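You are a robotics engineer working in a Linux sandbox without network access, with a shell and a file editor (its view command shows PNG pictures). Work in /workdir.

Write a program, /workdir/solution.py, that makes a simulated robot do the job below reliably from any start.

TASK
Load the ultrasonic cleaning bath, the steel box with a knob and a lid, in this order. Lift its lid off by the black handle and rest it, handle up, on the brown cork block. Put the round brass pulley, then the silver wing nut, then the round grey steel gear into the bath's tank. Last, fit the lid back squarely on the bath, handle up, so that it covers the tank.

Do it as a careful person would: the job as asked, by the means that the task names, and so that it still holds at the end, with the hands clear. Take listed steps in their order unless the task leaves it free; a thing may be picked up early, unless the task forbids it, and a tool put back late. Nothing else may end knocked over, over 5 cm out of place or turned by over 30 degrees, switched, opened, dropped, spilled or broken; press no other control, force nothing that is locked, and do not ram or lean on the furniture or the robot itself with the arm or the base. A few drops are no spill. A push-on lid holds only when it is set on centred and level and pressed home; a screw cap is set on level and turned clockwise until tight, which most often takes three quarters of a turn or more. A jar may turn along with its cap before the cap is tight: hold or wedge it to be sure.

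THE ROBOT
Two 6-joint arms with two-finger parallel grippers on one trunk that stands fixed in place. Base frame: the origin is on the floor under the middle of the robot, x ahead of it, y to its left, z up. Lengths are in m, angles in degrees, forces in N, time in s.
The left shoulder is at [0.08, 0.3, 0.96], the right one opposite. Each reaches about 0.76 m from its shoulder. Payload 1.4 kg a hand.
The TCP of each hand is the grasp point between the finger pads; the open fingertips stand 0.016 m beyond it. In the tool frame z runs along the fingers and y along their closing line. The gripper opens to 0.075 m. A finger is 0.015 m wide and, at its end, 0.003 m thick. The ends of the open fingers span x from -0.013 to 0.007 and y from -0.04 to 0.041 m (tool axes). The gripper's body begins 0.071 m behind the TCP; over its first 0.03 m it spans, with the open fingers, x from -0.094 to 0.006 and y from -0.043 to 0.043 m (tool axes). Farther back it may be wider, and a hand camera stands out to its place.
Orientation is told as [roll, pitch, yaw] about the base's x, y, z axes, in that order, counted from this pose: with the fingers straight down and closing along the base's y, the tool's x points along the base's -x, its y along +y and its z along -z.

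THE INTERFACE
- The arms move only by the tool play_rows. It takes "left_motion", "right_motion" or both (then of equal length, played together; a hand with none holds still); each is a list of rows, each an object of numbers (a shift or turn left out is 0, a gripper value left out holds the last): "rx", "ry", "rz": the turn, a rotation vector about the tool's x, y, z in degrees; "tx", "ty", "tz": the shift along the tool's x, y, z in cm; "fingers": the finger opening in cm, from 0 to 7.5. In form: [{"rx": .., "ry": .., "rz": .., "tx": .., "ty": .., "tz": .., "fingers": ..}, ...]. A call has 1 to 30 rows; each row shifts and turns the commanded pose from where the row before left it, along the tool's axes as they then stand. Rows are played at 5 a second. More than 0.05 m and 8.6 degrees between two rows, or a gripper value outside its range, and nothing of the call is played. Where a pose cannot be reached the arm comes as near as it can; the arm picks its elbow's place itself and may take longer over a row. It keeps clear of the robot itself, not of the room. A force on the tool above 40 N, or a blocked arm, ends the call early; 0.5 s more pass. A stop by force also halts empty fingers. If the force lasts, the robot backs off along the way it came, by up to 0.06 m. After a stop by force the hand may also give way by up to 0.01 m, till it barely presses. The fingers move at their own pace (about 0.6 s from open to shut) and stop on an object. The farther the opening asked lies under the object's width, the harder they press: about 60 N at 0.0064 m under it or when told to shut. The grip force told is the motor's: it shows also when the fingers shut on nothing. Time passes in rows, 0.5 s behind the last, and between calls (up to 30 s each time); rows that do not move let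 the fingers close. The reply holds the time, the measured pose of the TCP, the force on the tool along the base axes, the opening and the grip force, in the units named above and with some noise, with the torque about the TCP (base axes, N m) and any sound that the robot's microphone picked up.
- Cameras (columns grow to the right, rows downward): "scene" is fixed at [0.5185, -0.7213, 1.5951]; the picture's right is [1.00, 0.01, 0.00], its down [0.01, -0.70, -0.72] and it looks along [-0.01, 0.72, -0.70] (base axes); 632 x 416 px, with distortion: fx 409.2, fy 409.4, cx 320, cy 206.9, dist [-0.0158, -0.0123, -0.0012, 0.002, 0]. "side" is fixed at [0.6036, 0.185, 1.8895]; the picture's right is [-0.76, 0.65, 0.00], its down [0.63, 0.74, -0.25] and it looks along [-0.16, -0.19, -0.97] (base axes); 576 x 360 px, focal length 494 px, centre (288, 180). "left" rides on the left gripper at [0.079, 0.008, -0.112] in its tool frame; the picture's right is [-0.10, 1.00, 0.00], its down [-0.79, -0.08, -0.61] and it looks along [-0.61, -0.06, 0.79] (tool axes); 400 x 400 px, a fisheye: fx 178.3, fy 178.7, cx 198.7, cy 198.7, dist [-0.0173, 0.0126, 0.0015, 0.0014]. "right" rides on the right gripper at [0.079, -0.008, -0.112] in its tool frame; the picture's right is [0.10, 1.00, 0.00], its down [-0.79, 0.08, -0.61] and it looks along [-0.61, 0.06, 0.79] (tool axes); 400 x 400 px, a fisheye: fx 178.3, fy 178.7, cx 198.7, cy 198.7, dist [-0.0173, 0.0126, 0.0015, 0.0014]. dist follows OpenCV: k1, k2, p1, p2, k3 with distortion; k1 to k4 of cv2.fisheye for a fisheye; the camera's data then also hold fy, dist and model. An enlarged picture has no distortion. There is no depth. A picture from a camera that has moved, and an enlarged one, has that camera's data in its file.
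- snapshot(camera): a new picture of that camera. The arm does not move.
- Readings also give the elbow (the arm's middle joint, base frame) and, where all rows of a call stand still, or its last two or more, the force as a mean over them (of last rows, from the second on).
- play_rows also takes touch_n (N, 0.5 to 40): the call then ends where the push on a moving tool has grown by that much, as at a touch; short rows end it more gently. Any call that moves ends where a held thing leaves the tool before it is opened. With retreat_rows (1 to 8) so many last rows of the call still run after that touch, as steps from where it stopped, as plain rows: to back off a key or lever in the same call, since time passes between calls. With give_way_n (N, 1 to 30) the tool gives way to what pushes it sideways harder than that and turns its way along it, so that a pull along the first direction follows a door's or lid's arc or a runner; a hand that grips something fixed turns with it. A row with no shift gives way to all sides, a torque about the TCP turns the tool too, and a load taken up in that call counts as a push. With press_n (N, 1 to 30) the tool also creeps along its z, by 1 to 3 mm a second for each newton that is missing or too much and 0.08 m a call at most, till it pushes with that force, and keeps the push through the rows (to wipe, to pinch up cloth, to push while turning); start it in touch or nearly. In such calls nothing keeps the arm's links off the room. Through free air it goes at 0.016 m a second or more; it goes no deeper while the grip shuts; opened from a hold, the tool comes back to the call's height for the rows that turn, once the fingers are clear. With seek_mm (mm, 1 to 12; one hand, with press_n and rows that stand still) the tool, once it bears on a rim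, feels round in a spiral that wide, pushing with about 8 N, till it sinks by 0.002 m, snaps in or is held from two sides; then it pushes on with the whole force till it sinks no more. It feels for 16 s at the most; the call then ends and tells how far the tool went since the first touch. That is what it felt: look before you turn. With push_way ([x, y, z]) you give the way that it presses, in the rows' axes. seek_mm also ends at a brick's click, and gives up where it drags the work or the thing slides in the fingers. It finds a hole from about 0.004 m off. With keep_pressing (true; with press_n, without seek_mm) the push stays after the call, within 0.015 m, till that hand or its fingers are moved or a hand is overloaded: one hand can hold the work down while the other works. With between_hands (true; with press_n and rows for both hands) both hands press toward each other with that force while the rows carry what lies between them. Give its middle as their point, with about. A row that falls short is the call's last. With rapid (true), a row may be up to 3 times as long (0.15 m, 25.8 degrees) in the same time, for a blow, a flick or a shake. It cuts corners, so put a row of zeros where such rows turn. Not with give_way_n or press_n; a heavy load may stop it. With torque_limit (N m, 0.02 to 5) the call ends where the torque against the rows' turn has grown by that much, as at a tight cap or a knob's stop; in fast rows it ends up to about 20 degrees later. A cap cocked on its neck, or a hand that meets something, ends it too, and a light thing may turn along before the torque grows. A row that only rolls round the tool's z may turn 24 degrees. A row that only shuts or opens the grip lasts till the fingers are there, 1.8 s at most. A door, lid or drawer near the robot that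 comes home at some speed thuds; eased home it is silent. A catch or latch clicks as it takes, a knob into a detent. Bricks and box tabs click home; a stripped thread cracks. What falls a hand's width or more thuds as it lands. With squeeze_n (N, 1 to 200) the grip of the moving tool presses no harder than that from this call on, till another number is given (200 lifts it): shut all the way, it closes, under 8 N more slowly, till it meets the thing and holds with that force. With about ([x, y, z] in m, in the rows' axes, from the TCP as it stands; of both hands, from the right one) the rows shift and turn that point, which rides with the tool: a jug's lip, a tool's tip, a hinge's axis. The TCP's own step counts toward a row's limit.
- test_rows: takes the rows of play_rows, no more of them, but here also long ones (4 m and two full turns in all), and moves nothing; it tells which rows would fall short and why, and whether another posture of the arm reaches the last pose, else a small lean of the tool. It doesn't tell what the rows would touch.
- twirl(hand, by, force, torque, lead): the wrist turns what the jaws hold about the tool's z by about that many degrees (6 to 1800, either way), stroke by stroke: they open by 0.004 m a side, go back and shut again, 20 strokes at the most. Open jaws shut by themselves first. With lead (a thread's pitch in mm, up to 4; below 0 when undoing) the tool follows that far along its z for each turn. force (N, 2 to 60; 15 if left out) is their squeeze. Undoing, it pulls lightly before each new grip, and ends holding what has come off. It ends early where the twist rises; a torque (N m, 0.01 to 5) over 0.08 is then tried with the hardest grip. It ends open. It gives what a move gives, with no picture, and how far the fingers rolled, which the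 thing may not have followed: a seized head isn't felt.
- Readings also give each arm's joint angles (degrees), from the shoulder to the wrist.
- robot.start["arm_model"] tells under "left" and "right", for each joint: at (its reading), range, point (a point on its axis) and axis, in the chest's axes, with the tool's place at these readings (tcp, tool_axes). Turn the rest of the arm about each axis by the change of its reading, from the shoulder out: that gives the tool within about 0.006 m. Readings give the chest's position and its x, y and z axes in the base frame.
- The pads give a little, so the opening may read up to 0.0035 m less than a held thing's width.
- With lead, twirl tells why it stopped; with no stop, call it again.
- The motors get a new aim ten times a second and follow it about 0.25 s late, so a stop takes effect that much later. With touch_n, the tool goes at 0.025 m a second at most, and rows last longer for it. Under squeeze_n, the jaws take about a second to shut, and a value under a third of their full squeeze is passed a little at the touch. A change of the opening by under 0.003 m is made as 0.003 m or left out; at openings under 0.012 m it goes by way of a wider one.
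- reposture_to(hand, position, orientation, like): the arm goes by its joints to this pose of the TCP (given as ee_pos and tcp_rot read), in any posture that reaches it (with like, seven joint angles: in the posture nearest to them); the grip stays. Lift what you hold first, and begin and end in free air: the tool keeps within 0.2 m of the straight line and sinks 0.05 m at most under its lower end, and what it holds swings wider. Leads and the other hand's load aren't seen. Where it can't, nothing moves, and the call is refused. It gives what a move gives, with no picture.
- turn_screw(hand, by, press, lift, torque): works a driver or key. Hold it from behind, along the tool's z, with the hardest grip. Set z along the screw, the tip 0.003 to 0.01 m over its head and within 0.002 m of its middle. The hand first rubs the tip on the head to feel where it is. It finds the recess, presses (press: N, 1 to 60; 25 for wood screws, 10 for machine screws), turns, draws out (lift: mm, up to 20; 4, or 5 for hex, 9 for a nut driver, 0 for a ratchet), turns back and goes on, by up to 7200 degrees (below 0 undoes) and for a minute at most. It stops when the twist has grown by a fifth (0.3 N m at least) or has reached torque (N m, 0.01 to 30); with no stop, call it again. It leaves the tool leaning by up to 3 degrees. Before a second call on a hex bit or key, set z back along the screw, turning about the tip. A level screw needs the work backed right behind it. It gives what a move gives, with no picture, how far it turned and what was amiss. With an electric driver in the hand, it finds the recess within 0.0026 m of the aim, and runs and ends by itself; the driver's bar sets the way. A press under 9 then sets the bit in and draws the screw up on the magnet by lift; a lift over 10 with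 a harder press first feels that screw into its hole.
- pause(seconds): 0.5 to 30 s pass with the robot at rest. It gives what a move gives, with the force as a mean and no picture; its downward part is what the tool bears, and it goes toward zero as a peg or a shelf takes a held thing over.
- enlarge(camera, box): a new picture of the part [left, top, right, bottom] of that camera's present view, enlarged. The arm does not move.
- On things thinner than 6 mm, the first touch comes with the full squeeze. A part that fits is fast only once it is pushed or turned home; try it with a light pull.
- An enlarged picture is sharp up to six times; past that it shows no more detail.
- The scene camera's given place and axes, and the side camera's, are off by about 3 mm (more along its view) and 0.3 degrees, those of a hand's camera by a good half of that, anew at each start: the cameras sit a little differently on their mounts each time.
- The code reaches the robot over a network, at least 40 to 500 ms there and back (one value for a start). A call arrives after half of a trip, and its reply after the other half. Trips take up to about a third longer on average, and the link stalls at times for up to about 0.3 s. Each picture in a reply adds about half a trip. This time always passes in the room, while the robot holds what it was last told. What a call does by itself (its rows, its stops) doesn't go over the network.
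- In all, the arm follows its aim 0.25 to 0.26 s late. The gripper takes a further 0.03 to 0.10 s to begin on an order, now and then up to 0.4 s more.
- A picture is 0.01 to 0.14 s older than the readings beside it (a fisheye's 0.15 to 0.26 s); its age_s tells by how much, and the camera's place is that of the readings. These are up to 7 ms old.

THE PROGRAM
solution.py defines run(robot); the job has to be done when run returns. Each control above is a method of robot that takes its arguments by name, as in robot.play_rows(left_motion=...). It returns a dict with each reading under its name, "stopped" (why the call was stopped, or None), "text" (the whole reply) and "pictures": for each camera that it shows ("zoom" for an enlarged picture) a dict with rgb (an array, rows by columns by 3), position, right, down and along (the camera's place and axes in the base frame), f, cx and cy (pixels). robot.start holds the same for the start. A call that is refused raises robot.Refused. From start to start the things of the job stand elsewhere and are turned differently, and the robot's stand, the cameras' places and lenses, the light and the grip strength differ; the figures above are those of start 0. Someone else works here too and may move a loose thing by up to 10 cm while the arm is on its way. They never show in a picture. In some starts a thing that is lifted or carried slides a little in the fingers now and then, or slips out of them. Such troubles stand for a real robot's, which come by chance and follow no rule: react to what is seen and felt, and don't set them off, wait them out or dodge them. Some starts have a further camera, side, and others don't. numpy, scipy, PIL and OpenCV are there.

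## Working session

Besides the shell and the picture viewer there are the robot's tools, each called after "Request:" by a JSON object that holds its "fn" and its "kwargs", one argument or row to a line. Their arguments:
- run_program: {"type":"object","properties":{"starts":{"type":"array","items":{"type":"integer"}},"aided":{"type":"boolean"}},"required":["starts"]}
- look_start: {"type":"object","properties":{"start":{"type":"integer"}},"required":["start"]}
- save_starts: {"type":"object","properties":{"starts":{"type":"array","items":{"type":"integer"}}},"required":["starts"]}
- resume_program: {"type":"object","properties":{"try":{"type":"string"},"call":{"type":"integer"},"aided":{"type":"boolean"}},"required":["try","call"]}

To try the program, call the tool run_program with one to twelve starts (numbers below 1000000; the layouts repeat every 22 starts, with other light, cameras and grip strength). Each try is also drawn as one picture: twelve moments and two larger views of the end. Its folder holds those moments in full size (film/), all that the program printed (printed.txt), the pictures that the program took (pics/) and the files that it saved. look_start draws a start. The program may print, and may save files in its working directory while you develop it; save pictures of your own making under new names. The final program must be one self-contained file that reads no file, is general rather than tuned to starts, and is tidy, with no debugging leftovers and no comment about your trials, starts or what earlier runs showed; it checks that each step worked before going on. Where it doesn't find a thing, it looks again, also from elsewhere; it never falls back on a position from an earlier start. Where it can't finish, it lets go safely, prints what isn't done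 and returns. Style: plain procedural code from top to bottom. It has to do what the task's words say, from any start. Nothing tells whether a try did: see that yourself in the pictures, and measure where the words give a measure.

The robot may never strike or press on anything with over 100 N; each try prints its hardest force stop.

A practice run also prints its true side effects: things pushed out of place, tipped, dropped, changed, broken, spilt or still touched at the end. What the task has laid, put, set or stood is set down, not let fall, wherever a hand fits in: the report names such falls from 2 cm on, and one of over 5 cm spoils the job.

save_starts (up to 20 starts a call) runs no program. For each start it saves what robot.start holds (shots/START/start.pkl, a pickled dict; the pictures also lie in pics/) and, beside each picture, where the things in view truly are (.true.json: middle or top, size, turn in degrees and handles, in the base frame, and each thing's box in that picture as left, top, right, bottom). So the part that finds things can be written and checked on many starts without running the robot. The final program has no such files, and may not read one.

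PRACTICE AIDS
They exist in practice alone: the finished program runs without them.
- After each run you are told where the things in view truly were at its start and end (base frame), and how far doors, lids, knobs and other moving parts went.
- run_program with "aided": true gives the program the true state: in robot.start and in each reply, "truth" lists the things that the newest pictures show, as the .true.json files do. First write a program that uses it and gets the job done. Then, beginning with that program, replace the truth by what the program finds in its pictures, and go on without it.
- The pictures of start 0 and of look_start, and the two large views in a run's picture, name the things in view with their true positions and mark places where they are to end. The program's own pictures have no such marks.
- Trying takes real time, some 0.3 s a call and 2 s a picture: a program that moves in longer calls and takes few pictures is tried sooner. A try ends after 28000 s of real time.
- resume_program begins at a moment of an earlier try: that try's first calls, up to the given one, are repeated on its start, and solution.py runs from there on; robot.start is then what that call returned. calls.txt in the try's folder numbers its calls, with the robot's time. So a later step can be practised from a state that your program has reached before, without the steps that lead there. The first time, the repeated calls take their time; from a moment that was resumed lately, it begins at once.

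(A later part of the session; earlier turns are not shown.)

```bash
cd /workdir && sed -n 1,460p solution.py
```

```text
"""Load the ultrasonic bath: lid onto the cork block, three parts into the tank, lid back on.

A fixed camera finds the bath. Each arm learns the errors of its readings from its own camera, and that camera
then finds what the arm is to take and checks each step. Lengths are in metres and angles in radians.
"""
import itertools

import cv2
import numpy as np
from scipy.spatial.transform import Rotation

X, Y, Z = np.eye(3)
RNG = np.random.default_rng(0)

# The arms: link lengths, joint ranges, and how far friction holds each joint behind its aim.
SHOULDERS = {'left': np.array([0.06, 0.3, 0.96]), 'right': np.array([0.06, -0.3, 0.96])}
DOWN = np.diag([-1.0, 1.0, -1.0])
UPPER, FORE, WRIST, FORE_BEND = 0.264, 0.2523, 0.074, np.radians(13.75)
KNUCKLE = np.array([-0.044, 0.0, -0.1663])
LOWEST = np.radians([-100, -70, 36, -82, 8, -112])
HIGHEST = np.radians([100, 110, 168, 82, 172, 112])
FRICTION = np.radians([0.12, 0.45, 0.2, 0.15, 0.17, 0.18])
PARKED = np.radians([-55, -20, 110, 60, 90, 0])
LOOKOUT = np.radians([-10, -20, 90, 50, 90, -60])

# The room that the arms leave round the robot itself, as boxes (middle, yaw, half size): stand, mast and the arms' feet.
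TRUNK = [((0, 0, 0.5), 0, (0.172, 0.475, 0.372)), ((0, 0, 1.3), 0, (0.07, 0.1, 0.45)),
         *((shoulder - 0.06 * Z, 0, (0.068, 0.068, 0.11)) for shoulder in SHOULDERS.values())]

# What an arm's readings miss: joint offsets, droop under the hand's weight, and the camera's mount.
ERROR_MEAN = np.r_[np.radians([0, 0, 0, 2.5, 0, 0]), np.radians([0, 2, 1.2, 1.5, 5.5, 0]), np.zeros(6)]
ERROR_SPREAD = np.r_[np.radians([0.1, 1, 1, 3, 1.5, 2]), np.radians([0.01, 1, 1, 2, 3, 0.01]), [0.004] * 3, [0.002] * 3]

# The bench and the things on it.
BENCH, BLOCK_TOP, BATH_TOP, TANK_FLOOR, LID_THICKNESS, HANDLE_HEIGHT = 0.78, 0.81, 0.96, 0.84, 0.003, 0.023
LID_OPENING, PART_HEIGHT = 0.026, 0.02

# How the parts look from above, upright and tipped over: length, width, area (mm), warmth of colour, share of their box at most.
PARTS = {'brass pulley': [(35, 34, 930, 0.48, 0.83), (35, 23, 680, 0.48, 1)],
         'wing nut': [(37, 13, 230, 0.05, 0.72), (38, 19, 380, 0.05, 1)],
         'steel gear': [(38, 37, 1030, 0.08, 0.83), (38, 28, 780, 0.08, 1)]}

# What is known so far: the robot, its last readings, and the poses (x, y, z, yaw, roll, pitch) of things.
world = {}


# ---------------------------------------------------------------- geometry

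def turn(axis, angle):
    """The rotation matrix about an axis, for one or many angles."""
    cross, angle = np.cross(np.eye(3), axis), np.asarray(angle)[..., None, None]
    return np.eye(3) + np.sin(angle) * cross + (1 - np.cos(angle)) * (cross @ cross)


def flip(R):
    return np.swapaxes(R, -1, -2)


def place(points, p, R):
    """Points of a body, for one or many poses (p, R) of it."""
    return p[..., None, :] + points @ flip(R)


def forward(arm, q):
    """Tool position and axes at joint angles q, and the points along the arm."""
    side = arm['side']
    pan = turn(Z, -side * q[..., 0])
    shoulder = arm['base'] + pan @ (0.02 * X)
    elbow = shoulder + pan @ turn(Y, q[..., 1]) @ (UPPER * Z)
    wrist = elbow + pan @ turn(Y, q[..., 1] + q[..., 2] - FORE_BEND) @ (FORE * Z)
    hang = pan @ turn(Y, q[..., 1:4].sum(-1) - np.pi)
    knuckle = wrist - hang @ (WRIST * Z)
    R = hang @ turn(X, side * (q[..., 4] - np.pi / 2)) @ turn(Z, side * q[..., 5]) @ DOWN
    return knuckle - R @ KNUCKLE, R, np.stack([shoulder, elbow, wrist, knuckle + hang @ (0.06 * X)], -2)


def inverse(arm, p, R):
    """Joint angles for a tool pose. Out of reach, the elbow's angle falls under its range."""
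    side = arm['side']
    knuckle = p + R @ KNUCKLE - arm['base']
    pan = np.arctan2(knuckle[..., 1], knuckle[..., 0])
    M = turn(Z, -pan) @ R @ DOWN
    pitch, roll = np.arctan2(M[..., 0, 2], M[..., 2, 2]), np.arctan2(M[..., 1, 0], M[..., 1, 1])
    yaw = -np.arcsin(np.clip(M[..., 1, 2], -1, 1))
    out = np.hypot(knuckle[..., 0], knuckle[..., 1]) - 0.02 + WRIST * np.sin(pitch)
    up = knuckle[..., 2] + WRIST * np.cos(pitch)
    cos = (out ** 2 + up ** 2 - UPPER ** 2 - FORE ** 2) / (2 * UPPER * FORE)
    bend = np.arccos(np.clip(cos, -1, 1)) - np.maximum(cos - 1, 0)
    lift = np.arctan2(out, up) - np.arctan2(FORE * np.sin(bend), UPPER + FORE * np.cos(bend))
    elbow = bend + FORE_BEND
    return np.stack([-side * pan, lift, elbow, pitch + np.pi - lift - elbow, side * yaw + np.pi / 2, side * roll], -1)


def joint_error(arm, q, error):
    """True joint angles less their readings."""
    p, R, _ = forward(arm, q[..., None, :] + 0.001 * np.eye(7, 6))
    height = (p + R @ [-0.044, 0, -0.085])[..., 2]
    return error[:6] + error[6:12] * (height[..., 6:] - height[..., :6]) / 0.001


def chain(corners, gap):
    """Points along a line through the corners, at most gap apart."""
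    corners = np.array(corners, float)
    runs = [np.linspace(a, b, int(np.linalg.norm(b - a) / gap) + 1, endpoint=False) for a, b in zip(corners, corners[1:])]
    return np.vstack(runs + [corners[-1]])


def rectangle(half_x, half_y, z, gap):
    """Points anticlockwise round a level rectangle."""
    return chain([(half_x * i, half_y * j, z) for i, j in ((1, 1), (-1, 1), (-1, -1), (1, -1), (1, 1))], gap)


def circle(radius, z, count=24):
    """Points anticlockwise round a level circle."""
    angle = np.linspace(0, 2 * np.pi, count + 1)
    return np.c_[radius * np.cos(angle), radius * np.sin(angle), np.full(count + 1, z)]


def optimise(score, low, high, first=4000, batch=500, rounds=10):
    """The best point found in a box, and its score. score(points, progress) rates many points at once."""
    low, high = np.array(low, float), np.array(high, float)
    points = RNG.uniform(low, high, (first, len(low)))
    step = (high - low) * min(0.15, 0.7 * first ** (-1 / len(low)))
    for k in range(rounds):
        scores = np.concatenate([score(part, k / (rounds - 1)) for part in np.array_split(points, len(points) // 1000 + 1)])
        best = points[np.argsort(-scores)[:30]]
        a, b, c = best[RNG.integers(0, 30, (3, batch))]
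        points = np.clip(a + (b - c) * RNG.uniform(0, 0.7, (batch, 1)) ** 2 + RNG.normal(size=a.shape) * step, low, high)
        points[:30] = best
        step = step * 0.05 ** (1 / rounds)
    return best[0], scores.max()


# ---------------------------------------------------------------- cameras

def project(picture, points):
    """Pixel columns and rows at which points of the room show."""
    x, y, z = np.moveaxis((points - picture['position']) @ picture['axes'], -1, 0)
    if picture.get('model') == 'fisheye':
        radius = np.hypot(x, y) + 1e-9
        angle = np.minimum(np.arctan2(radius, z), 1.5)
        gain = angle * np.polyval([*picture['dist'][::-1], 1], angle ** 2) / radius
        x, y = x * gain, y * gain
    else:
        x, y = np.clip([x, y] / np.maximum(z, 1e-3), -3, 3)
        if 'dist' in picture:
            k1, k2, p1, p2, k3 = picture['dist']
            r2 = x * x + y * y
            gain = np.polyval([k3, k2, k1, 1], np.minimum(r2, 1.2))
            x, y = x * gain + 2 * p1 * x * y + p2 * (r2 + 2 * x * x), y * gain + p1 * (r2 + 2 * y * y) + 2 * p2 * x * y
    return np.stack([picture['f'] * x + picture['cx'], picture.get('fy', picture['f']) * y + picture['cy']], -1)


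def viewing_rays(picture, pixels):
    """The directions, in the camera's axes, in which these pixels look."""
    flat = (pixels - [picture['cx'], picture['cy']]) / [picture['f'], picture.get('fy', picture['f'])]
    if picture.get('model') != 'fisheye':
        return np.concatenate([flat, np.ones_like(flat[..., :1])], -1)
    radius = angle = np.linalg.norm(flat, axis=-1, keepdims=True) + 1e-9
    for _ in range(8):
        angle = radius / np.polyval([*picture['dist'][::-1], 1], angle ** 2)
    return np.concatenate([flat * np.sin(angle) / radius, np.cos(angle)], -1)


def sample(image, pixels):
    """The image's values at these pixels; NaN outside it."""
    flat = pixels.reshape(-1, pixels.shape[-2], 2).astype(np.float32)
    values = cv2.remap(image, flat, None, cv2.INTER_LINEAR, borderValue=(np.nan,) * 3)
    return values.reshape(pixels.shape[:-1] + image.shape[2:])


def cover(picture, points):
    """Mask of the pixels within the hull of these points."""
    mask = np.zeros(picture['rgb'].shape[:2], np.uint8)
    hull = cv2.convexHull(np.clip(project(picture, points), -3000, 3000).astype(np.int32))
    return cv2.fillConvexPoly(mask, hull, 1) > 0


def camera_pose(arm, q, mount, error):
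    """Where a hand camera truly is at the joint readings q."""
    p, R, _ = forward(arm, q + joint_error(arm, q, error))
    return p + R @ (mount[0] + error[15:]), R @ Rotation.from_rotvec(error[12:15]).as_matrix() @ mount[1]


def features(picture):
    """Viewing rays (in the camera's axes) and descriptors of a fisheye picture's key points."""
    grey = (255 * (picture['rgb'].mean(2) / 255) ** 0.7).astype(np.uint8)
    sift = cv2.SIFT_create(contrastThreshold=0.015, enable_precise_upscale=True)
    keys, descriptors = sift.detectAndCompute(grey, cv2.erode(np.uint8(~picture['hidden']), np.ones((9, 9))))
    return viewing_rays(picture, np.array([key.pt for key in keys])), np.sqrt(descriptors / descriptors.sum(1, keepdims=True))


def fit_arm_error(arm, pictures):
    """The errors of an arm's readings that make its pictures agree, and how many matches bear them out."""
    found = [features(picture) for picture in pictures]
    matches = []
    for i, j in itertools.combinations(range(len(pictures)), 2):
        apart = np.sqrt(np.maximum(2 - 2 * found[i][1] @ found[j][1].T, 1e-9))
        nearest, (first, second) = apart.argmin(1), np.sort(apart, 1)[:, :2].T
        good = (apart.argmin(0)[nearest] == np.arange(len(nearest))) & (first < 0.8 * second)
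        matches += [(i, j, *found[i][0][k], *found[j][0][nearest[k]]) for k in np.flatnonzero(good)]
    matches = np.array(matches)
    i, j = matches[:, :2].astype(int).T
    q = np.array([picture['joints'] for picture in pictures])

    def misses(error):
        position, axes = camera_pose(arm, q, arm['mount'], error)
        a, b = np.einsum('nij,nj->ni', axes[i], matches[:, 2:5]), np.einsum('nij,nj->ni', axes[j], matches[:, 5:])
        line = position[j] - position[i]
        return (np.cross(a, b) * line).sum(1) / np.linalg.norm([np.cross(line, a), np.cross(line, b)], axis=(0, 2))

    error = ERROR_MEAN.copy()
    for scale in np.r_[np.geomspace(0.08, 0.004, 20), [0.004] * 8]:
        off = misses(error)
        slope = np.array([misses(error + 1e-5 * step) - off for step in np.eye(len(error))]) / 1e-5
        weight = 1 / (1 + (off / scale) ** 2) ** 2 / (2 * scale) ** 2
        error -= np.linalg.solve((slope * weight) @ slope.T + np.diag(ERROR_SPREAD ** -2),
                                 (slope * weight) @ off + (error - ERROR_MEAN) / ERROR_SPREAD ** 2)
    return error, (np.abs(off) < 0.005).sum()


# ---------------------------------------------------------------- fitting outlines to pictures

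def stroke(points, sign=1, radius=0.0, rise=0.0):
    """Pieces of an outline that runs anticlockwise, brighter (sign > 0) or darker within.

    radius makes it the axis of a round bar, rise the middle of a wall that goes so far up and down.
    """
    steps = np.diff(points, axis=0)
    return np.c_[points[:-1] + steps / 2, steps, np.tile([sign, radius, rise], (len(steps), 1))]


# The outlines of the lid, the open bath and the block, and the colour mixes in which things stand out.
BAR = chain([(-0.036, 0, 0.003), (-0.036, 0, 0.015), (-0.028, 0, 0.023),
             (0.028, 0, 0.023), (0.036, 0, 0.015), (0.036, 0, 0.003)], 0.006)
HANDLE = np.vstack([stroke(BAR, -1, 0.0045), stroke(BAR[::-1], -1, 0.0045)])
PLATE = stroke(rectangle(0.131, 0.084, 0, 0.022))
LID = np.vstack([HANDLE, PLATE])
RIM = np.vstack([stroke(rectangle(0.135, 0.088, 0, 0.022)), stroke(rectangle(0.107, 0.06, 0, 0.022), -1)])
BLOCK = stroke(rectangle(0.055, 0.031, -0.015, 0.008), rise=0.015)
BRIGHT, WARM, NOT_GREEN = np.array([[1.0, 0, 0], [2.5, -1.5, -1], [2, -1, 0]])


def poses(x):
    """Positions and axes from rows of (x, y, z, yaw, roll, pitch)."""
    return x[..., :3], turn(Z, x[..., 3]) @ turn(Y, x[..., 5]) @ turn(X, x[..., 4])


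def shade(picture, tint, blur):
    """One blurred mix of the picture's log colours; NaN where the view is blocked."""
    image = cv2.GaussianBlur((np.log(picture['rgb'] + 15.0) @ tint).astype(np.float32), (0, 0), blur)
    return np.where(picture['hidden'], np.float32('nan'), image)


def contrast(picture, image, outline, p, R, width):
    """For each pose and each piece of the outline, how clearly the image shows it (-1 to 1; NaN if hidden)."""
    sign, radius, rise = outline[:, 6:].T
    middle = place(outline[:, :3], p, R)
    out = np.cross(outline[:, 3:6] @ flip(R), picture['position'] - middle)
    out /= np.linalg.norm(out, axis=-1, keepdims=True)
    up = R[..., None, :, 2]
    middle = middle + up * (np.sign((out * up).sum(-1)) * rise)[..., None]
    inner = np.where(radius > 0, np.maximum(radius - width, 0), -width)
    inside, outside = (sample(image, project(picture, middle + out * offset[:, None])) for offset in (inner, radius + width))
    step = sign * (inside - outside)
    return step / (np.abs(step) + 0.5)


def fit_outline(pictures, outline, guess, reach, tint=BRIGHT, coarse=0.012, first=3000):
    """The pose within guess +- reach at which the pictures show the outline best, and its mean contrast."""
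    guess, images = np.array(guess, float), {}
    pixel = [np.linalg.norm(picture['position'] - guess[:3]) / picture['f'] for picture in pictures]

    def score(x, progress):
        width = coarse * (0.001 / coarse) ** progress
        if progress not in images:
            images.clear()
            images[progress] = [shade(picture, tint, max(0.6, 0.5 * width / size)) for picture, size in zip(pictures, pixel)]
        contrasts = [contrast(picture, image, outline, *poses(x), max(width, size))
                     for picture, image, size in zip(pictures, images[progress], pixel)]
        return np.nan_to_num(np.concatenate(contrasts, -1)).mean(-1)

    return optimise(score, guess - reach, guess + reach, first, 400, 12)


# ---------------------------------------------------------------- keeping clear

def finger(width, side):
    """Points along the edges of one finger of a hand that is open by this width, in the tool's axes."""
    outer = [(0.008, 0.027, -0.05), (0.004, 0.003, 0.016), (-0.012, 0.003, 0.016), (-0.05, 0.017, -0.028), (-0.09, 0.027, -0.046)]
    inner = [(-0.012, 0, 0.016), (-0.05, 0, -0.028), (-0.094, 0, -0.046)]
    return (np.vstack([chain(outer, 0.012), chain(inner, 0.014)]) + Y * width / 2) * [1, side, 1]


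def hand_balls(width):
    """The hand as rows of (x, y, z, radius) in the tool's axes: fingers, rail, motor and camera."""
    rail = [rectangle(0.052, half, z, 0.014) - 0.044 * X for half, z in ((max(0.047, width / 2 + 0.025), -0.057), (0.045, -0.08))]
    edges = np.vstack([finger(width, 1), finger(width, -1), *rail])
    motor = chain([(-0.044, 0, -0.1, 0.031), (-0.044, 0, -0.17, 0.032)], 0.02)
    bracket = chain([(-0.01, 0, -0.117, 0.008), (0.08, 0, -0.117, 0.012)], 0.02)
    return np.vstack([np.c_[edges, np.zeros(len(edges))], motor, bracket, (0.086, 0, -0.118, 0.025), (-0.082, 0, -0.088, 0.018)])


def gaps(points, boxes):
    """Distance from each point to the nearest box (middle, yaw, half size); negative within one."""
    points, nearest = points.astype(np.float32), np.inf
    x, y, z = (np.ascontiguousarray(points[..., k]) for k in range(3))
    for middle, yaw, half in boxes:
        (mx, my, mz), (hx, hy, hz), cos, sin = map(float, middle), map(float, half), float(np.cos(yaw)), float(np.sin(yaw))
        a, b, c = np.abs((x - mx) * cos + (y - my) * sin) - hx, np.abs((y - my) * cos - (x - mx) * sin) - hy, np.abs(z - mz) - hz
        outside = np.sqrt(np.maximum(a, 0) ** 2 + np.maximum(b, 0) ** 2 + np.maximum(c, 0) ** 2)
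        nearest = np.minimum(nearest, outside + np.minimum(np.maximum(np.maximum(a, b), c), 0))
    return nearest


def arm_balls(arm, q, balls):
    """Middles and radii of the balls that make up an arm and its hand."""
    p, R, links = forward(arm, q)
    share = np.linspace(0, 1, 6)[:, None]
    upper, fore = (links[..., k:k + 1, :] * (1 - share) + links[..., k + 1:k + 2, :] * share for k in (0, 1))
    middles = np.concatenate([place(balls[:, :3], p, R), upper[..., 4:5, :], fore, links[..., 3:, :]], -2)
    return middles, np.r_[balls[:, 3], [0.055] * 7, 0.047]


def clearance(arm, q, balls, boxes):
    """The least gap between the arm and the boxes; negative also where a joint is out of range."""
    slack = np.minimum(q - LOWEST, HIGHEST - q).min(-1)
    result, free = np.array(0.2 * slack - 0.1), slack > -0.02
    if free.any():
        points, radii = arm_balls(arm, q[free], balls)
        result[free] = np.clip((gaps(points, boxes) - radii).min(-1), -0.1, 0.012 + 0.5 * slack[free])
    return result


def box_on(pose, half, bottom, top, shift=(0, 0, 0)):
    """An upright box between two heights, turned like the pose and shifted along its axes."""
    middle = pose[:3] + turn(Z, pose[3]) @ shift
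    return np.r_[middle[:2], (bottom + top) / 2], pose[3], np.r_[half, (top - bottom) / 2]


def obstacles(floor, without=()):
    """The bench up to the height floor, its crowded back and ends, the things found so far, and the robot's trunk."""
    bath = world['bath']
    behind = np.r_[bath[:3], 0]
    boxes = [((1.2, 0, floor - 0.5), 0, (1, 2, 0.5)),
             box_on(behind, (0.3, 0.22), BENCH, 1.4, (0.49, 0, 0)), box_on(behind, (0.3, 2), BENCH, 1.1, (0.6, 0, 0)),
             box_on(behind, (0.3, 0.3), BENCH, 1.0, (0.2, 0.98, 0)), box_on(behind, (0.3, 0.3), BENCH, 0.93, (0.35, -0.88, 0)),
             box_on(bath, (0.135, 0.094), BENCH, BENCH + 0.04), box_on(bath, (0.055, 0.108), BENCH, BENCH + 0.05)]
    if 'bath' not in without:
        boxes.append(box_on(bath, (0.135, 0.088), BENCH, BATH_TOP))
    if 'lid' in world and 'lid' not in without:
        lid = world['lid']
        boxes += [box_on(lid, (0.131, 0.084), lid[2] - 0.01, lid[2]), box_on(lid, (0.04, 0.005), lid[2], lid[2] + 0.028)]
    parts = [part for name, part in world['parts'].items() if name not in without]
    return boxes + [box_on(part['pose'], part['size'] / 2, BENCH, BENCH + PART_HEIGHT) for part in parts] + TRUNK


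def between(waypoints, count):
    """count joint settings on each straight run from one waypoint to the next; the waypoints are the last axis but one."""
    share = np.linspace(0, 1, count + 1)[1:, None]
    runs = waypoints[..., :-1, None, :] * (1 - share) + waypoints[..., 1:, None, :] * share
    return runs.reshape(waypoints.shape[:-2] + (-1, 6))


def route(arm, start, goal, balls, boxes, margin):
    """Waypoints from start to goal that keep the margin to each box, or the ends' own gaps near them. None if there are none."""
    def room(q):
        points, radii = arm_balls(arm, q, balls)
        return np.stack([(gaps(points, [box]) - radii).min(-1) for box in boxes], -1)

    def free(q):
        needed = [gap - 0.002 + 0.03 * np.abs(q - end).max(-1)[:, None] for end, gap in zip((start, goal), at_ends)]
        return (room(q) >= np.minimum(margin, np.minimum(*needed))).all(-1)

    def clear(a, b):
        q = np.linspace(a, b, int(np.abs(b - a).max() / 0.03) + 2)
        return free(q[::6]).all() and free(q).all()

    at_ends = room(np.array([start, goal]))
    if at_ends[1].min() < 0:
        return None
    if clear(start, goal):
        return [goal]
    share = RNG.uniform(0, 1, (900, 1))
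    detours = RNG.normal(size=(900, 6)) * RNG.uniform(0.05, 0.7, (900, 1))
    vias = np.clip(start * (1 - share) + goal * share + detours, LOWEST, HIGHEST)
    vias = vias[free(vias)]
    firsts, lasts = [], []
    for via in vias[np.argsort(np.linalg.norm(vias - start, axis=1) + np.linalg.norm(vias - goal, axis=1))]:
        if clear(start, via):
            firsts.append(via)
        if clear(via, goal):
            lasts.append(via)
        if firsts and lasts and firsts[-1] is lasts[-1]:
            return [via, goal]
    return next(([a, b, goal] for a, b in itertools.product(firsts[:25], lasts[:25]) if clear(a, b)), None)


# ---------------------------------------------------------------- moving

def read_pose(arm):
    """The tool's position and axes as the motors read them."""
    position, angles = (world['reading'][arm['name'] + key] for key in ('_ee_pos', '_tcp_rot'))
    return np.array(position), Rotation.from_euler('xyz', angles, degrees=True).as_matrix() @ DOWN


def read_joints(arm):
    return inverse(dict(arm, base=SHOULDERS[arm['name']]), *read_pose(arm))


def true_joints(arm):
    q = read_joints(arm)
    return q + joint_error(arm, q, arm['error'])


def hand_pose(arm):
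    """Where the tool truly is."""
    return forward(arm, true_joints(arm))[:2]


def opening(arm):
    return world['reading'][arm['name'] + '_gripper_width']


def holds(arm, least=0.0012, most=0.045):
    """Whether the fingers press on something of a width between these two."""
    return least < opening(arm) < most and world['reading'][arm['name'] + '_grasp_force'] > 5


def take_aim(arm, aim):
    """Give the arm a known aim again, since a stop leaves it unknown."""
    p, R, _ = forward(dict(arm, base=SHOULDERS[arm['name']]), aim)
    angles = Rotation.from_matrix(R @ DOWN).as_euler('xyz', degrees=True)
    try:
        world['reading'] = world['robot'].reposture_to(hand=arm['name'], position=p.tolist(), orientation=angles.tolist(),
                                                       like=np.insert(np.degrees(aim), 2, 0).tolist())
        arm['aim'] = aim
    except world['robot'].Refused:
        arm['aim'], arm['heading'] = read_joints(arm), np.zeros(6)


def play(arm, rows, aim):
    """Play rows that leave the arm with this aim. False if they are stopped or refused."""
    lead = np.clip(arm['aim'] - read_joints(arm), -0.02, 0.02)
    for k in range(0, len(rows), 30):
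        try:
            world['reading'] = world['robot'].play_rows(**{arm['name'] + '_motion': rows[k:k + 30]})
            stopped = world['reading']['stopped']
        except world['robot'].Refused as refusal:
            stopped = str(refusal)
        if stopped:
            take_aim(arm, read_joints(arm) + lead)
            return False
    arm['aim'] = aim
    return True


def aim_along(arm, aims, pace):
    """Lead the arm's aim through these joint settings, by about pace metres a row."""
    q = between(np.array([arm['aim'], *aims]), 40)
```

```bash
cd /workdir && sed -n 460,800p solution.py
```

```text
    q = between(np.array([arm['aim'], *aims]), 40)
    p, R, _ = forward(arm, np.vstack([arm['aim'], q]))
    turns = Rotation.from_matrix(flip(R[:-1]) @ R[1:]).magnitude()
    effort = np.r_[0, np.cumsum(np.maximum(np.linalg.norm(np.diff(p, axis=0), axis=1), 0.33 * turns) + 1e-9)]
    time = np.linspace(0, 1, int(1.6 * effort[-1] / pace) + 4)
    marks = effort[-1] * (time - 0.6 * np.sin(2 * np.pi * time) / (2 * np.pi))
    p, R, _ = forward(arm, np.array([np.interp(marks, effort, angles) for angles in np.vstack([arm['aim'], q]).T]).T)
    shifts = np.einsum('nji,nj->ni', R[:-1], np.diff(p, axis=0)) * 100
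    turns = Rotation.from_matrix(flip(R[:-1]) @ R[1:]).as_rotvec(degrees=True)
    rows = [dict(zip(('tx', 'ty', 'tz', 'rx', 'ry', 'rz'), row)) for row in np.c_[shifts, turns].tolist()]
    return play(arm, rows + [{'tx': 0.0}], aims[-1])


def follow(arm, waypoints, pace=0.046):
    """Move through true joint settings, aiming ahead of each joint by what its friction and the load take."""
    here = read_joints(arm)
    lead, aims = np.clip(arm['aim'] - here, -0.07, 0.07), []
    for waypoint in waypoints:
        goal = waypoint - joint_error(arm, waypoint - arm['error'][:6], arm['error'])
        heading = np.where(np.abs(goal - here) > 0.002, np.sign(goal - here), arm['heading'])
        lead = lead + FRICTION * (heading - arm['heading'])
        aims += [here + 0.1 * (goal - here) + lead, goal + lead]
        here, arm['heading'] = goal, heading
    return aim_along(arm, aims, pace)


def miss(arm, goal):
    """How far the hand is from a goal: at the fingertips or, where that is more, at the gripper's body."""
    p, R, _ = forward(arm, np.array([true_joints(arm), goal]))
    points = place(np.array([[0, 0, 0.01], [-0.044, 0.03, -0.06], [-0.044, -0.03, -0.06]]), p, R)
    return np.linalg.norm(points[0] - points[1], axis=1).max()


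def settle(arm, goal, tolerance=0.002, pace=0.012, tries=7):
    """Go to a goal nearby and correct, ever more softly, until the readings show the hand there."""
    for share in 0.9 * 0.85 ** np.arange(tries):
        if miss(arm, goal) < tolerance or not follow(arm, [share * goal + (1 - share) * true_joints(arm)], pace):
            break
    return miss(arm, goal) < tolerance + 0.003


def relax(arm):
    """Aim at where the arm stands, so that it neither pushes nor lifts."""
    arm['heading'] = np.zeros(6)
    aim_along(arm, [read_joints(arm)], 0.006)


def touch_down(arm, depth):
    """Lower the hand until something bears it, by depth at the most, and leave it resting there."""
    p, R, _ = forward(arm, read_joints(arm))
    borne = False
    for drop in np.arange(0.015, depth + 0.015, 0.005):
        aim_along(arm, [inverse(arm, p - drop * Z, R)], 0.006)
        borne = forward(arm, read_joints(arm))[0][2] - (p[2] - drop) > 0.0135
        if borne:
            break
    relax(arm)
    return borne


def set_fingers(arm, width):
    play(arm, [{'fingers': 100 * min(width, 0.075)}], arm['aim'])


def travel(arm, goal, margin=0.03, carried=np.zeros((0, 4)), pace=0.046):
    """Go to a goal by a way that is clear for the arm and for the carried balls."""
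    margin += 0 if arm['calibrated'] else 0.025
    path = route(arm, true_joints(arm), goal, np.vstack([hand_balls(opening(arm)), carried]), obstacles(BENCH + 0.025), margin)
    return path is not None and follow(arm, path, pace)


def park(arm):
    return np.abs(true_joints(arm) - PARKED).max() < 0.2 or travel(arm, PARKED)


# ---------------------------------------------------------------- looking

def prepare(picture, arm=None):
    """A picture with its camera's true pose, and the pixels masked that its own hand or the lens's rim hides."""
    picture = dict(picture, position=np.array(picture['position']), hidden=np.zeros(picture['rgb'].shape[:2], bool),
                   axes=np.array([picture['right'], picture['down'], picture['along']]).T)
    if arm is not None:
        p, R = read_pose(arm)
        body = np.vstack([rectangle(0.052, 0.055, -0.05, 0.02) - 0.044 * X, circle(0.04, -0.14) - 0.044 * X])
        for points in (finger(opening(arm), 1), finger(opening(arm), -1), body):
            picture['hidden'] |= cover(picture, place(np.vstack([points + 0.002 * step for step in (X, -X, Y, -Y, Z)]), p, R))
        if picture.get('model') == 'fisheye':
            rows, columns = np.indices(picture['hidden'].shape)
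            picture['hidden'] |= np.hypot(columns - picture['cx'], rows - picture['cy']) > 0.475 * len(rows)
        picture['joints'] = read_joints(arm)
        arm['mount'] = R.T @ (picture['position'] - p), R.T @ picture['axes']
        picture['position'], picture['axes'] = camera_pose(arm, picture['joints'], arm['mount'], arm['error'])
    return picture


def snapshot(camera):
    return prepare(world['robot'].snapshot(camera=camera)['pictures'][camera], world['arms'].get(camera))


def enlarge(camera, points):
    """An enlarged picture of the space round these points, or None if the camera doesn't face it."""
    arm, frame = world['arms'].get(camera), prepare(world['robot'].start['pictures'][camera])
    if arm is not None:
        frame['position'], frame['axes'] = camera_pose(arm, read_joints(arm), arm['mount'], arm['error'])
    pixels, size = project(frame, points), frame['rgb'].shape[1::-1]
    low, high = np.clip(pixels.min(0), 0, size).astype(int), np.clip(pixels.max(0) + 1, 0, size).astype(int)
    if (high - low).min() < 10:
        return None
    return prepare(world['robot'].enlarge(camera=camera, box=np.r_[low, high].tolist())['pictures']['zoom'], arm)


def around(pose, reach, rise=0.02):
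    """Points that enclose the space within reach of a pose."""
    return np.vstack([circle(reach, z) for z in (-rise, rise)]) + pose[:3]


def fixed_pictures(points):
    """Enlarged pictures of the space round these points, from each fixed camera that faces it."""
    pictures = [enlarge(camera, points) for camera in world['fixed']]
    return [picture for picture in pictures if picture is not None]


def sight(arm, q, points):
    """For a hand camera at joints q: by what angle each point lies within its free view, and the rays to the points."""
    p, R, _ = forward(arm, q)
    rays = points - (p + R @ arm['mount'][0])[..., None, :]
    own = rays @ R / np.linalg.norm(rays, axis=-1, keepdims=True)
    off_axis = np.arccos(np.clip(own @ arm['mount'][1][:, 2], -1, 1))
    return np.minimum(1.05 - off_axis, np.arctan2(own[..., 0], own[..., 2]) + 0.5), rays


def survey_postures(arm, target, count):
    """Postures as unlike each other as can be, from all of which the hand camera looks down at the target."""
    q = np.radians(RNG.uniform([-40, -40, 30, -60, 35, -100], [75, 70, 140, 80, 145, 100], (60000, 6)))
    q = q[sight(arm, q, target)[0][:, 0] > 0.25]
    rays = sight(arm, q, target)[1][:, 0]
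    distance = np.linalg.norm(rays, axis=1)
    q = q[np.argsort(2 * np.maximum(distance - 0.33, 0) - np.minimum(-rays[:, 2] / distance, 0.6))[:4000]]
    q = q[clearance(arm, q, hand_balls(0.075), obstacles(BENCH + 0.05)) > 0.065][:250]
    chosen = list(q[:1])
    while 0 < len(chosen) < count:
        chosen.append(q[np.linalg.norm((q[:, None] - chosen) * [2, 1, 1, 1, 1, 0.5], axis=-1).min(1).argmax()])
    return sorted(chosen, key=lambda q: q[5])


def calibrate(arm, outline, pose):
    """Learn the errors of an arm's readings from its own camera, then tie the arm to a thing whose pose is known."""
    pictures = []
    for _ in range(3):
        for q in survey_postures(arm, pose[:3], 8):
            if travel(arm, q):
                pictures.append(snapshot(arm['name']))
        if len(pictures) < 5:
            continue
        arm['error'], matches = fit_arm_error(arm, pictures)
        for picture in pictures:
            picture['position'], picture['axes'] = camera_pose(arm, picture['joints'], arm['mount'], arm['error'])
        seen, score = fit_outline(pictures, outline, pose, [0.045, 0.045, 0.03, 0.06, 0, 0])
        arm['error'][0] -= arm['side'] * (pose[3] - seen[3])
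        arm['base'] = pose[:3] - turn(Z, pose[3] - seen[3]) @ (seen[:3] - arm['base'])
        arm['calibrated'] = matches > 150 and score > 0.15
        if arm['calibrated']:
            break
    return arm['calibrated']


# ---------------------------------------------------------------- planning

def leaning(yaw, sideways, forwards):
    """Tool axes that close across the direction yaw, leaning sideways and forwards of straight down."""
    return turn(Z, yaw) @ turn(X, sideways) @ turn(Y, -forwards) @ DOWN


def plan_view(arm, points, distance):
    """Joints from which the hand camera looks steeply down at the points, past the bath's walls; None if there are none."""
    balls, boxes, here = hand_balls(opening(arm)), obstacles(BENCH + 0.025), true_joints(arm)

    def score(q, _):
        within, rays = sight(arm, q, points)
        away = np.linalg.norm(rays.mean(1), axis=-1)
        blocked = gaps(points[:, None] - np.linspace(0.1, 1, 12)[:, None] * rays[:, :, None], tank_walls()).min(-1) < 0
        return (-rays[..., 2].mean(1) / away - 3 * np.abs(away - distance) + (5 * np.minimum(within - 0.15, 0) - blocked).mean(1)
                - 0.03 * np.abs(q - here).max(-1) + 30 * np.minimum(clearance(arm, q, balls, boxes) - 0.035, 0))

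    q = optimise(score, LOWEST, HIGHEST, 6000)[0]
    return q if clearance(arm, q[None], balls, boxes)[0] > 0.02 and sight(arm, q, points)[0].mean() > 0.1 else None


def stand_off(R):
    """Two shifts that back a hand off the handle: first within the fingers' plane, then also upward."""
    way = Z - R[..., 1] * R[..., 2, 1:2] - R[..., 2]
    way = 0.022 * way / np.linalg.norm(way, axis=-1, keepdims=True)
    return way, way + 0.033 * Z


def carry_poses(source, target):
    """The lid's way, for many targets: up, across well above the bath, and down."""
    top = BATH_TOP + 0.035
    corners = np.stack([np.broadcast_to(source, target.shape)] * 2 + [target] * 2, -2)
    corners[..., 1:3, 2], corners[..., 1:3, 4:] = top, 0
    return np.concatenate([corners[..., :1, :], between(corners, 6)], -2)


def plan_lid(arm, source, support, spare):
    """A grip on the handle, and a pose for the lid on the support, that the arm can go between.

    spare is how far the lid may lie along and across the support from its middle; with none, it also lies square.
    """
    hand, boxes = hand_balls(LID_OPENING), obstacles(BENCH + 0.01, ('lid',))
    lid = rectangle(0.131, 0.084, 0, 0.015)
    plate = [((0, 0, -0.05), 0, (0.131, 0.084, 0.05))]

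    def unpack(x):
        sideways, forwards, back, along, across, yaw = x.T
        grip_R, upright = (leaning(np.pi * np.round(back), sideways, lean) for lean in (forwards, 0))
        lower_corner = np.where(forwards[:, None] > 0, [0.004, 0, 0.016], [-0.012, 0, 0.016])
        grip_p = HANDLE_HEIGHT * Z - np.einsum('nij,nj->ni', grip_R, lower_corner) + 0.012 * upright @ Z
        yaw = source[3] + yaw
        yaw = yaw if any(spare) else support[3] + np.pi * np.round((yaw - support[3]) / np.pi)
        middle = support[:3] + np.c_[along * spare[0], across * spare[1], 0 * along] @ turn(Z, support[3]).T
        return grip_p, grip_R, np.c_[middle, yaw, 0 * yaw, 0 * yaw]

    def score(x, _):
        grip_p, grip_R, target = unpack(x)
        p, R = poses(carry_poses(source, target)[:, ::3])
        hand_p, hand_R = p + np.einsum('nkij,nj->nki', R, grip_p), R @ grip_R[:, None]
        ends_p, ends_R = hand_p[:, [0, -1]], hand_R[:, [0, -1]]
        q = inverse(arm, np.hstack([hand_p, ends_p + stand_off(ends_R)[1]]), np.hstack([hand_R, ends_R]))
        on_lid = (gaps(place(hand[:, :3], grip_p, grip_R), plate) - hand[:, 3]).min(-1)
        room = np.minimum(clearance(arm, q, hand, boxes).min(-1), np.minimum(q - LOWEST, HIGHEST - q).min((1, 2)) * 0.15)
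        beside = gaps(place(lid, p[:, -1], R[:, -1]), boxes).min(-1) if any(spare) else 1
        edge = np.minimum(0.055 - np.abs(x[:, 3]) * spare[0], 0.031 - np.abs(x[:, 4]) * spare[1])
        least = np.minimum(np.minimum(room, 3 * on_lid + 0.01), np.minimum(beside, edge))
        off_middle = np.linalg.norm(x[:, 3:5] * spare, axis=1)
        return (np.minimum(least, 0.015) + 0.1 * (np.minimum(room, 0.025) + 3 * on_lid - off_middle)
                - 0.0005 * np.abs(target[:, 3] - source[3]) - 0.003 * np.abs(x[:, 0]))

    best, rating = optimise(score, [-1.1, -0.6, -0.49, -1, -1, -2.2], [1.1, 0.85, 1.49, 1, 1, 2.2], 5000, 300, 12)
    grip_p, grip_R, target = unpack(best[None])
    return ((grip_p[0], grip_R[0]), target[0]) if rating > 0 else None


def pick_opening(part):
    return min(max(part['size'] * [0.5, 1]) + 0.017, 0.06)


def plan_pick(arm, name, part):
    """The tool's pose with the open fingertips on the bench either side of a part; None if the arm can't get there.

    Tool axes like those already tried in vain count for less.
    """
    pose, round_part = part['pose'], part['size'][0] < 1.25 * part['size'][1]
    hand = hand_balls(pick_opening(part))
    tips, body = hand[hand[:, 2] > -0.025], hand[hand[:, 2] <= -0.025]
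    low, high = obstacles(BENCH - 0.1, (name,)), obstacles(BENCH, (name,))

    def unpack(x):
        R = leaning(pose[3] + x[:, 0], x[:, 1], x[:, 2])
        p = pose[:3] - np.einsum('nij,nj->ni', R, np.c_[-0.004 + 0.008 * x[:, 2], 0 * x[:, 2], 0 * x[:, 2] + 0.016])
        p[:, 2] += BENCH - place(tips[:, :3], p, R)[..., 2].min(-1)
        q = inverse(arm, p[:, None] + np.outer([-0.01, 0.045], Z), R[:, None])
        return p, R, q, np.minimum(clearance(arm, q[:, 0], tips, low) + 0.001, clearance(arm, q, body, high).min(-1))

    def score(x, _):
        p, R, q, room = unpack(x)
        askew = 0 if round_part else np.abs(np.sin(x[:, 0]))
        repeats = sum(np.linalg.norm(R - tried, axis=(1, 2)) < 0.5 for tried in world['tried'])
        awkward = np.interp(askew, [0, 0.55, 0.7, 1], [0, 0.0044, 0.013, 0.1]) + np.abs(x[:, 1:] - [0, 0.15]) @ [0.03, 0.004]
        return (np.minimum(room, 0.015) + 2 * np.minimum(room - 0.004, 0) + 0.004 * np.minimum(q[:, 1, 2], 1)
                - awkward - 0.006 * repeats)

    lean = 0.12 if round_part else 0.3
    best = optimise(score, [-np.pi, -lean, -0.5], [np.pi, lean, 0.85], 4000, 300)[0]
    p, R, _, room = unpack(best[None])
    return (p[0], R[0]) if room[0] > 0 else None


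def tank_walls():
    """The open bath as boxes: four walls and a floor."""
    bath = world['bath']
    return ([box_on(bath, (0.014, 0.088), BENCH, BATH_TOP, (0.121 * end, 0, 0)) for end in (1, -1)]
            + [box_on(bath, (0.135, 0.014), BENCH, BATH_TOP, (0, 0.074 * side, 0)) for side in (1, -1)]
            + [box_on(bath, (0.135, 0.088), BENCH, TANK_FLOOR - 0.007)])


def plan_tank(arm, held, width):
    """Joint waypoints that lower a part, held at this point of the tool, from over the bath to its floor, and their rating.

    Where the hand doesn't fit so far in, the way ends a little higher. The waypoints are None if there is no way.
    """
    bath = world['bath']
    balls = np.vstack([hand_balls(width + 0.008), np.c_[circle(0.011, 0, 8) + held, np.full(9, 0.008)]])
    boxes = (tank_walls() + obstacles(BENCH + 0.025)[:3]
             + [box_on(np.r_[spot, 0], (0.01, 0.01), BENCH, TANK_FLOOR + 0.008) for spot in world['loaded']])
    whole_bath = [box_on(bath, (0.135, 0.088), BENCH, BATH_TOP)]
    taken = [((spot - bath[:3]) @ turn(Z, bath[3]))[:2] for spot in world['loaded']]

    def way(x, heights):
        """x: yaw, two leans, place and height over the floor at the bottom; then how these six differ at the top."""
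        pose = x[:, None, :6] + np.array(heights)[:, None] ** [2, 2, 2, 2, 2, 1] * x[:, None, 6:]
        R = leaning(bath[3] + pose[..., 0], pose[..., 1], pose[..., 2])
        middle = pose[..., 3:] @ turn(Z, bath[3]).T + np.r_[bath[:2], TANK_FLOOR + PART_HEIGHT / 2]
        return inverse(arm, middle - R @ held, R)

    def whole_way(x, count):
        q = way(x, [1, 0.74, 0.5, 0.3, 0.13, 0])
        return np.hstack([q[:, :1], between(q, count)])

    def score(x, q):
        room = clearance(arm, q, balls, boxes)
        crowded = sum(np.maximum(0.045 - np.linalg.norm(x[:, 3:5] - spot, axis=1), 0) for spot in taken)
        return (np.minimum(room.min(-1), 0.012) + 2 * np.minimum(room.min(-1) - 0.007, 0) + 0.1 * np.minimum(room, 0.025).mean(-1)
                - 0.06 * crowded - 0.1 * x[:, 5] - 0.4 * np.maximum(x[:, 5] - 0.016, 0))

    def score_way(x, _):
        q = whole_way(x, 2)
        return score(x, q) + 2 * np.minimum(clearance(arm, q[:, 0], balls, whole_bath) - 0.018, 0)

    spread = np.array([np.pi / 4, 0.8, 0.3, 0.085, 0.04, 0.016])
    bottoms = [optimise(lambda x, _: score(x, way(np.c_[x, 0 * x], [0])), middle - spread, middle + spread, 3000, 300, 18)
               for middle in itertools.product(np.arange(4) * np.pi / 2, [0], [-0.4, 0.2, 0.8], [0], [0], [0.018])]
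    spread, plans = np.array([0.06, 0.06, 0.06, 0.005, 0.005, 0.003, 0.4, 0.6, 0.6, 0.08, 0.08, 0.035]), []
    for bottom, _ in sorted(bottoms, key=lambda found: -found[1])[:4]:
        middle = np.r_[bottom, np.zeros(5), 0.16]
        plans.append(optimise(score_way, middle - spread, middle + spread, 1000, 150, 24))
    best, rating = max(plans, key=lambda plan: plan[1])
    q = whole_way(best[None], 3)[0]
    room = clearance(arm, q, balls, boxes)
    return q if room.min() > 0.001 and clearance(arm, q[:1], balls, whole_bath)[0] > 0.008 else None, rating


# ---------------------------------------------------------------- finding things

def look_at(arm, middle, radius, distance):
    """Bring the hand camera over the space round a point; False if it can't get there."""
    q = plan_view(arm, circle(radius, 0, 5)[1:] + middle, distance)
    return q is not None and travel(arm, q)


def hide_bath(picture):
    """The picture with the pixels masked whose rays meet the bath."""
```

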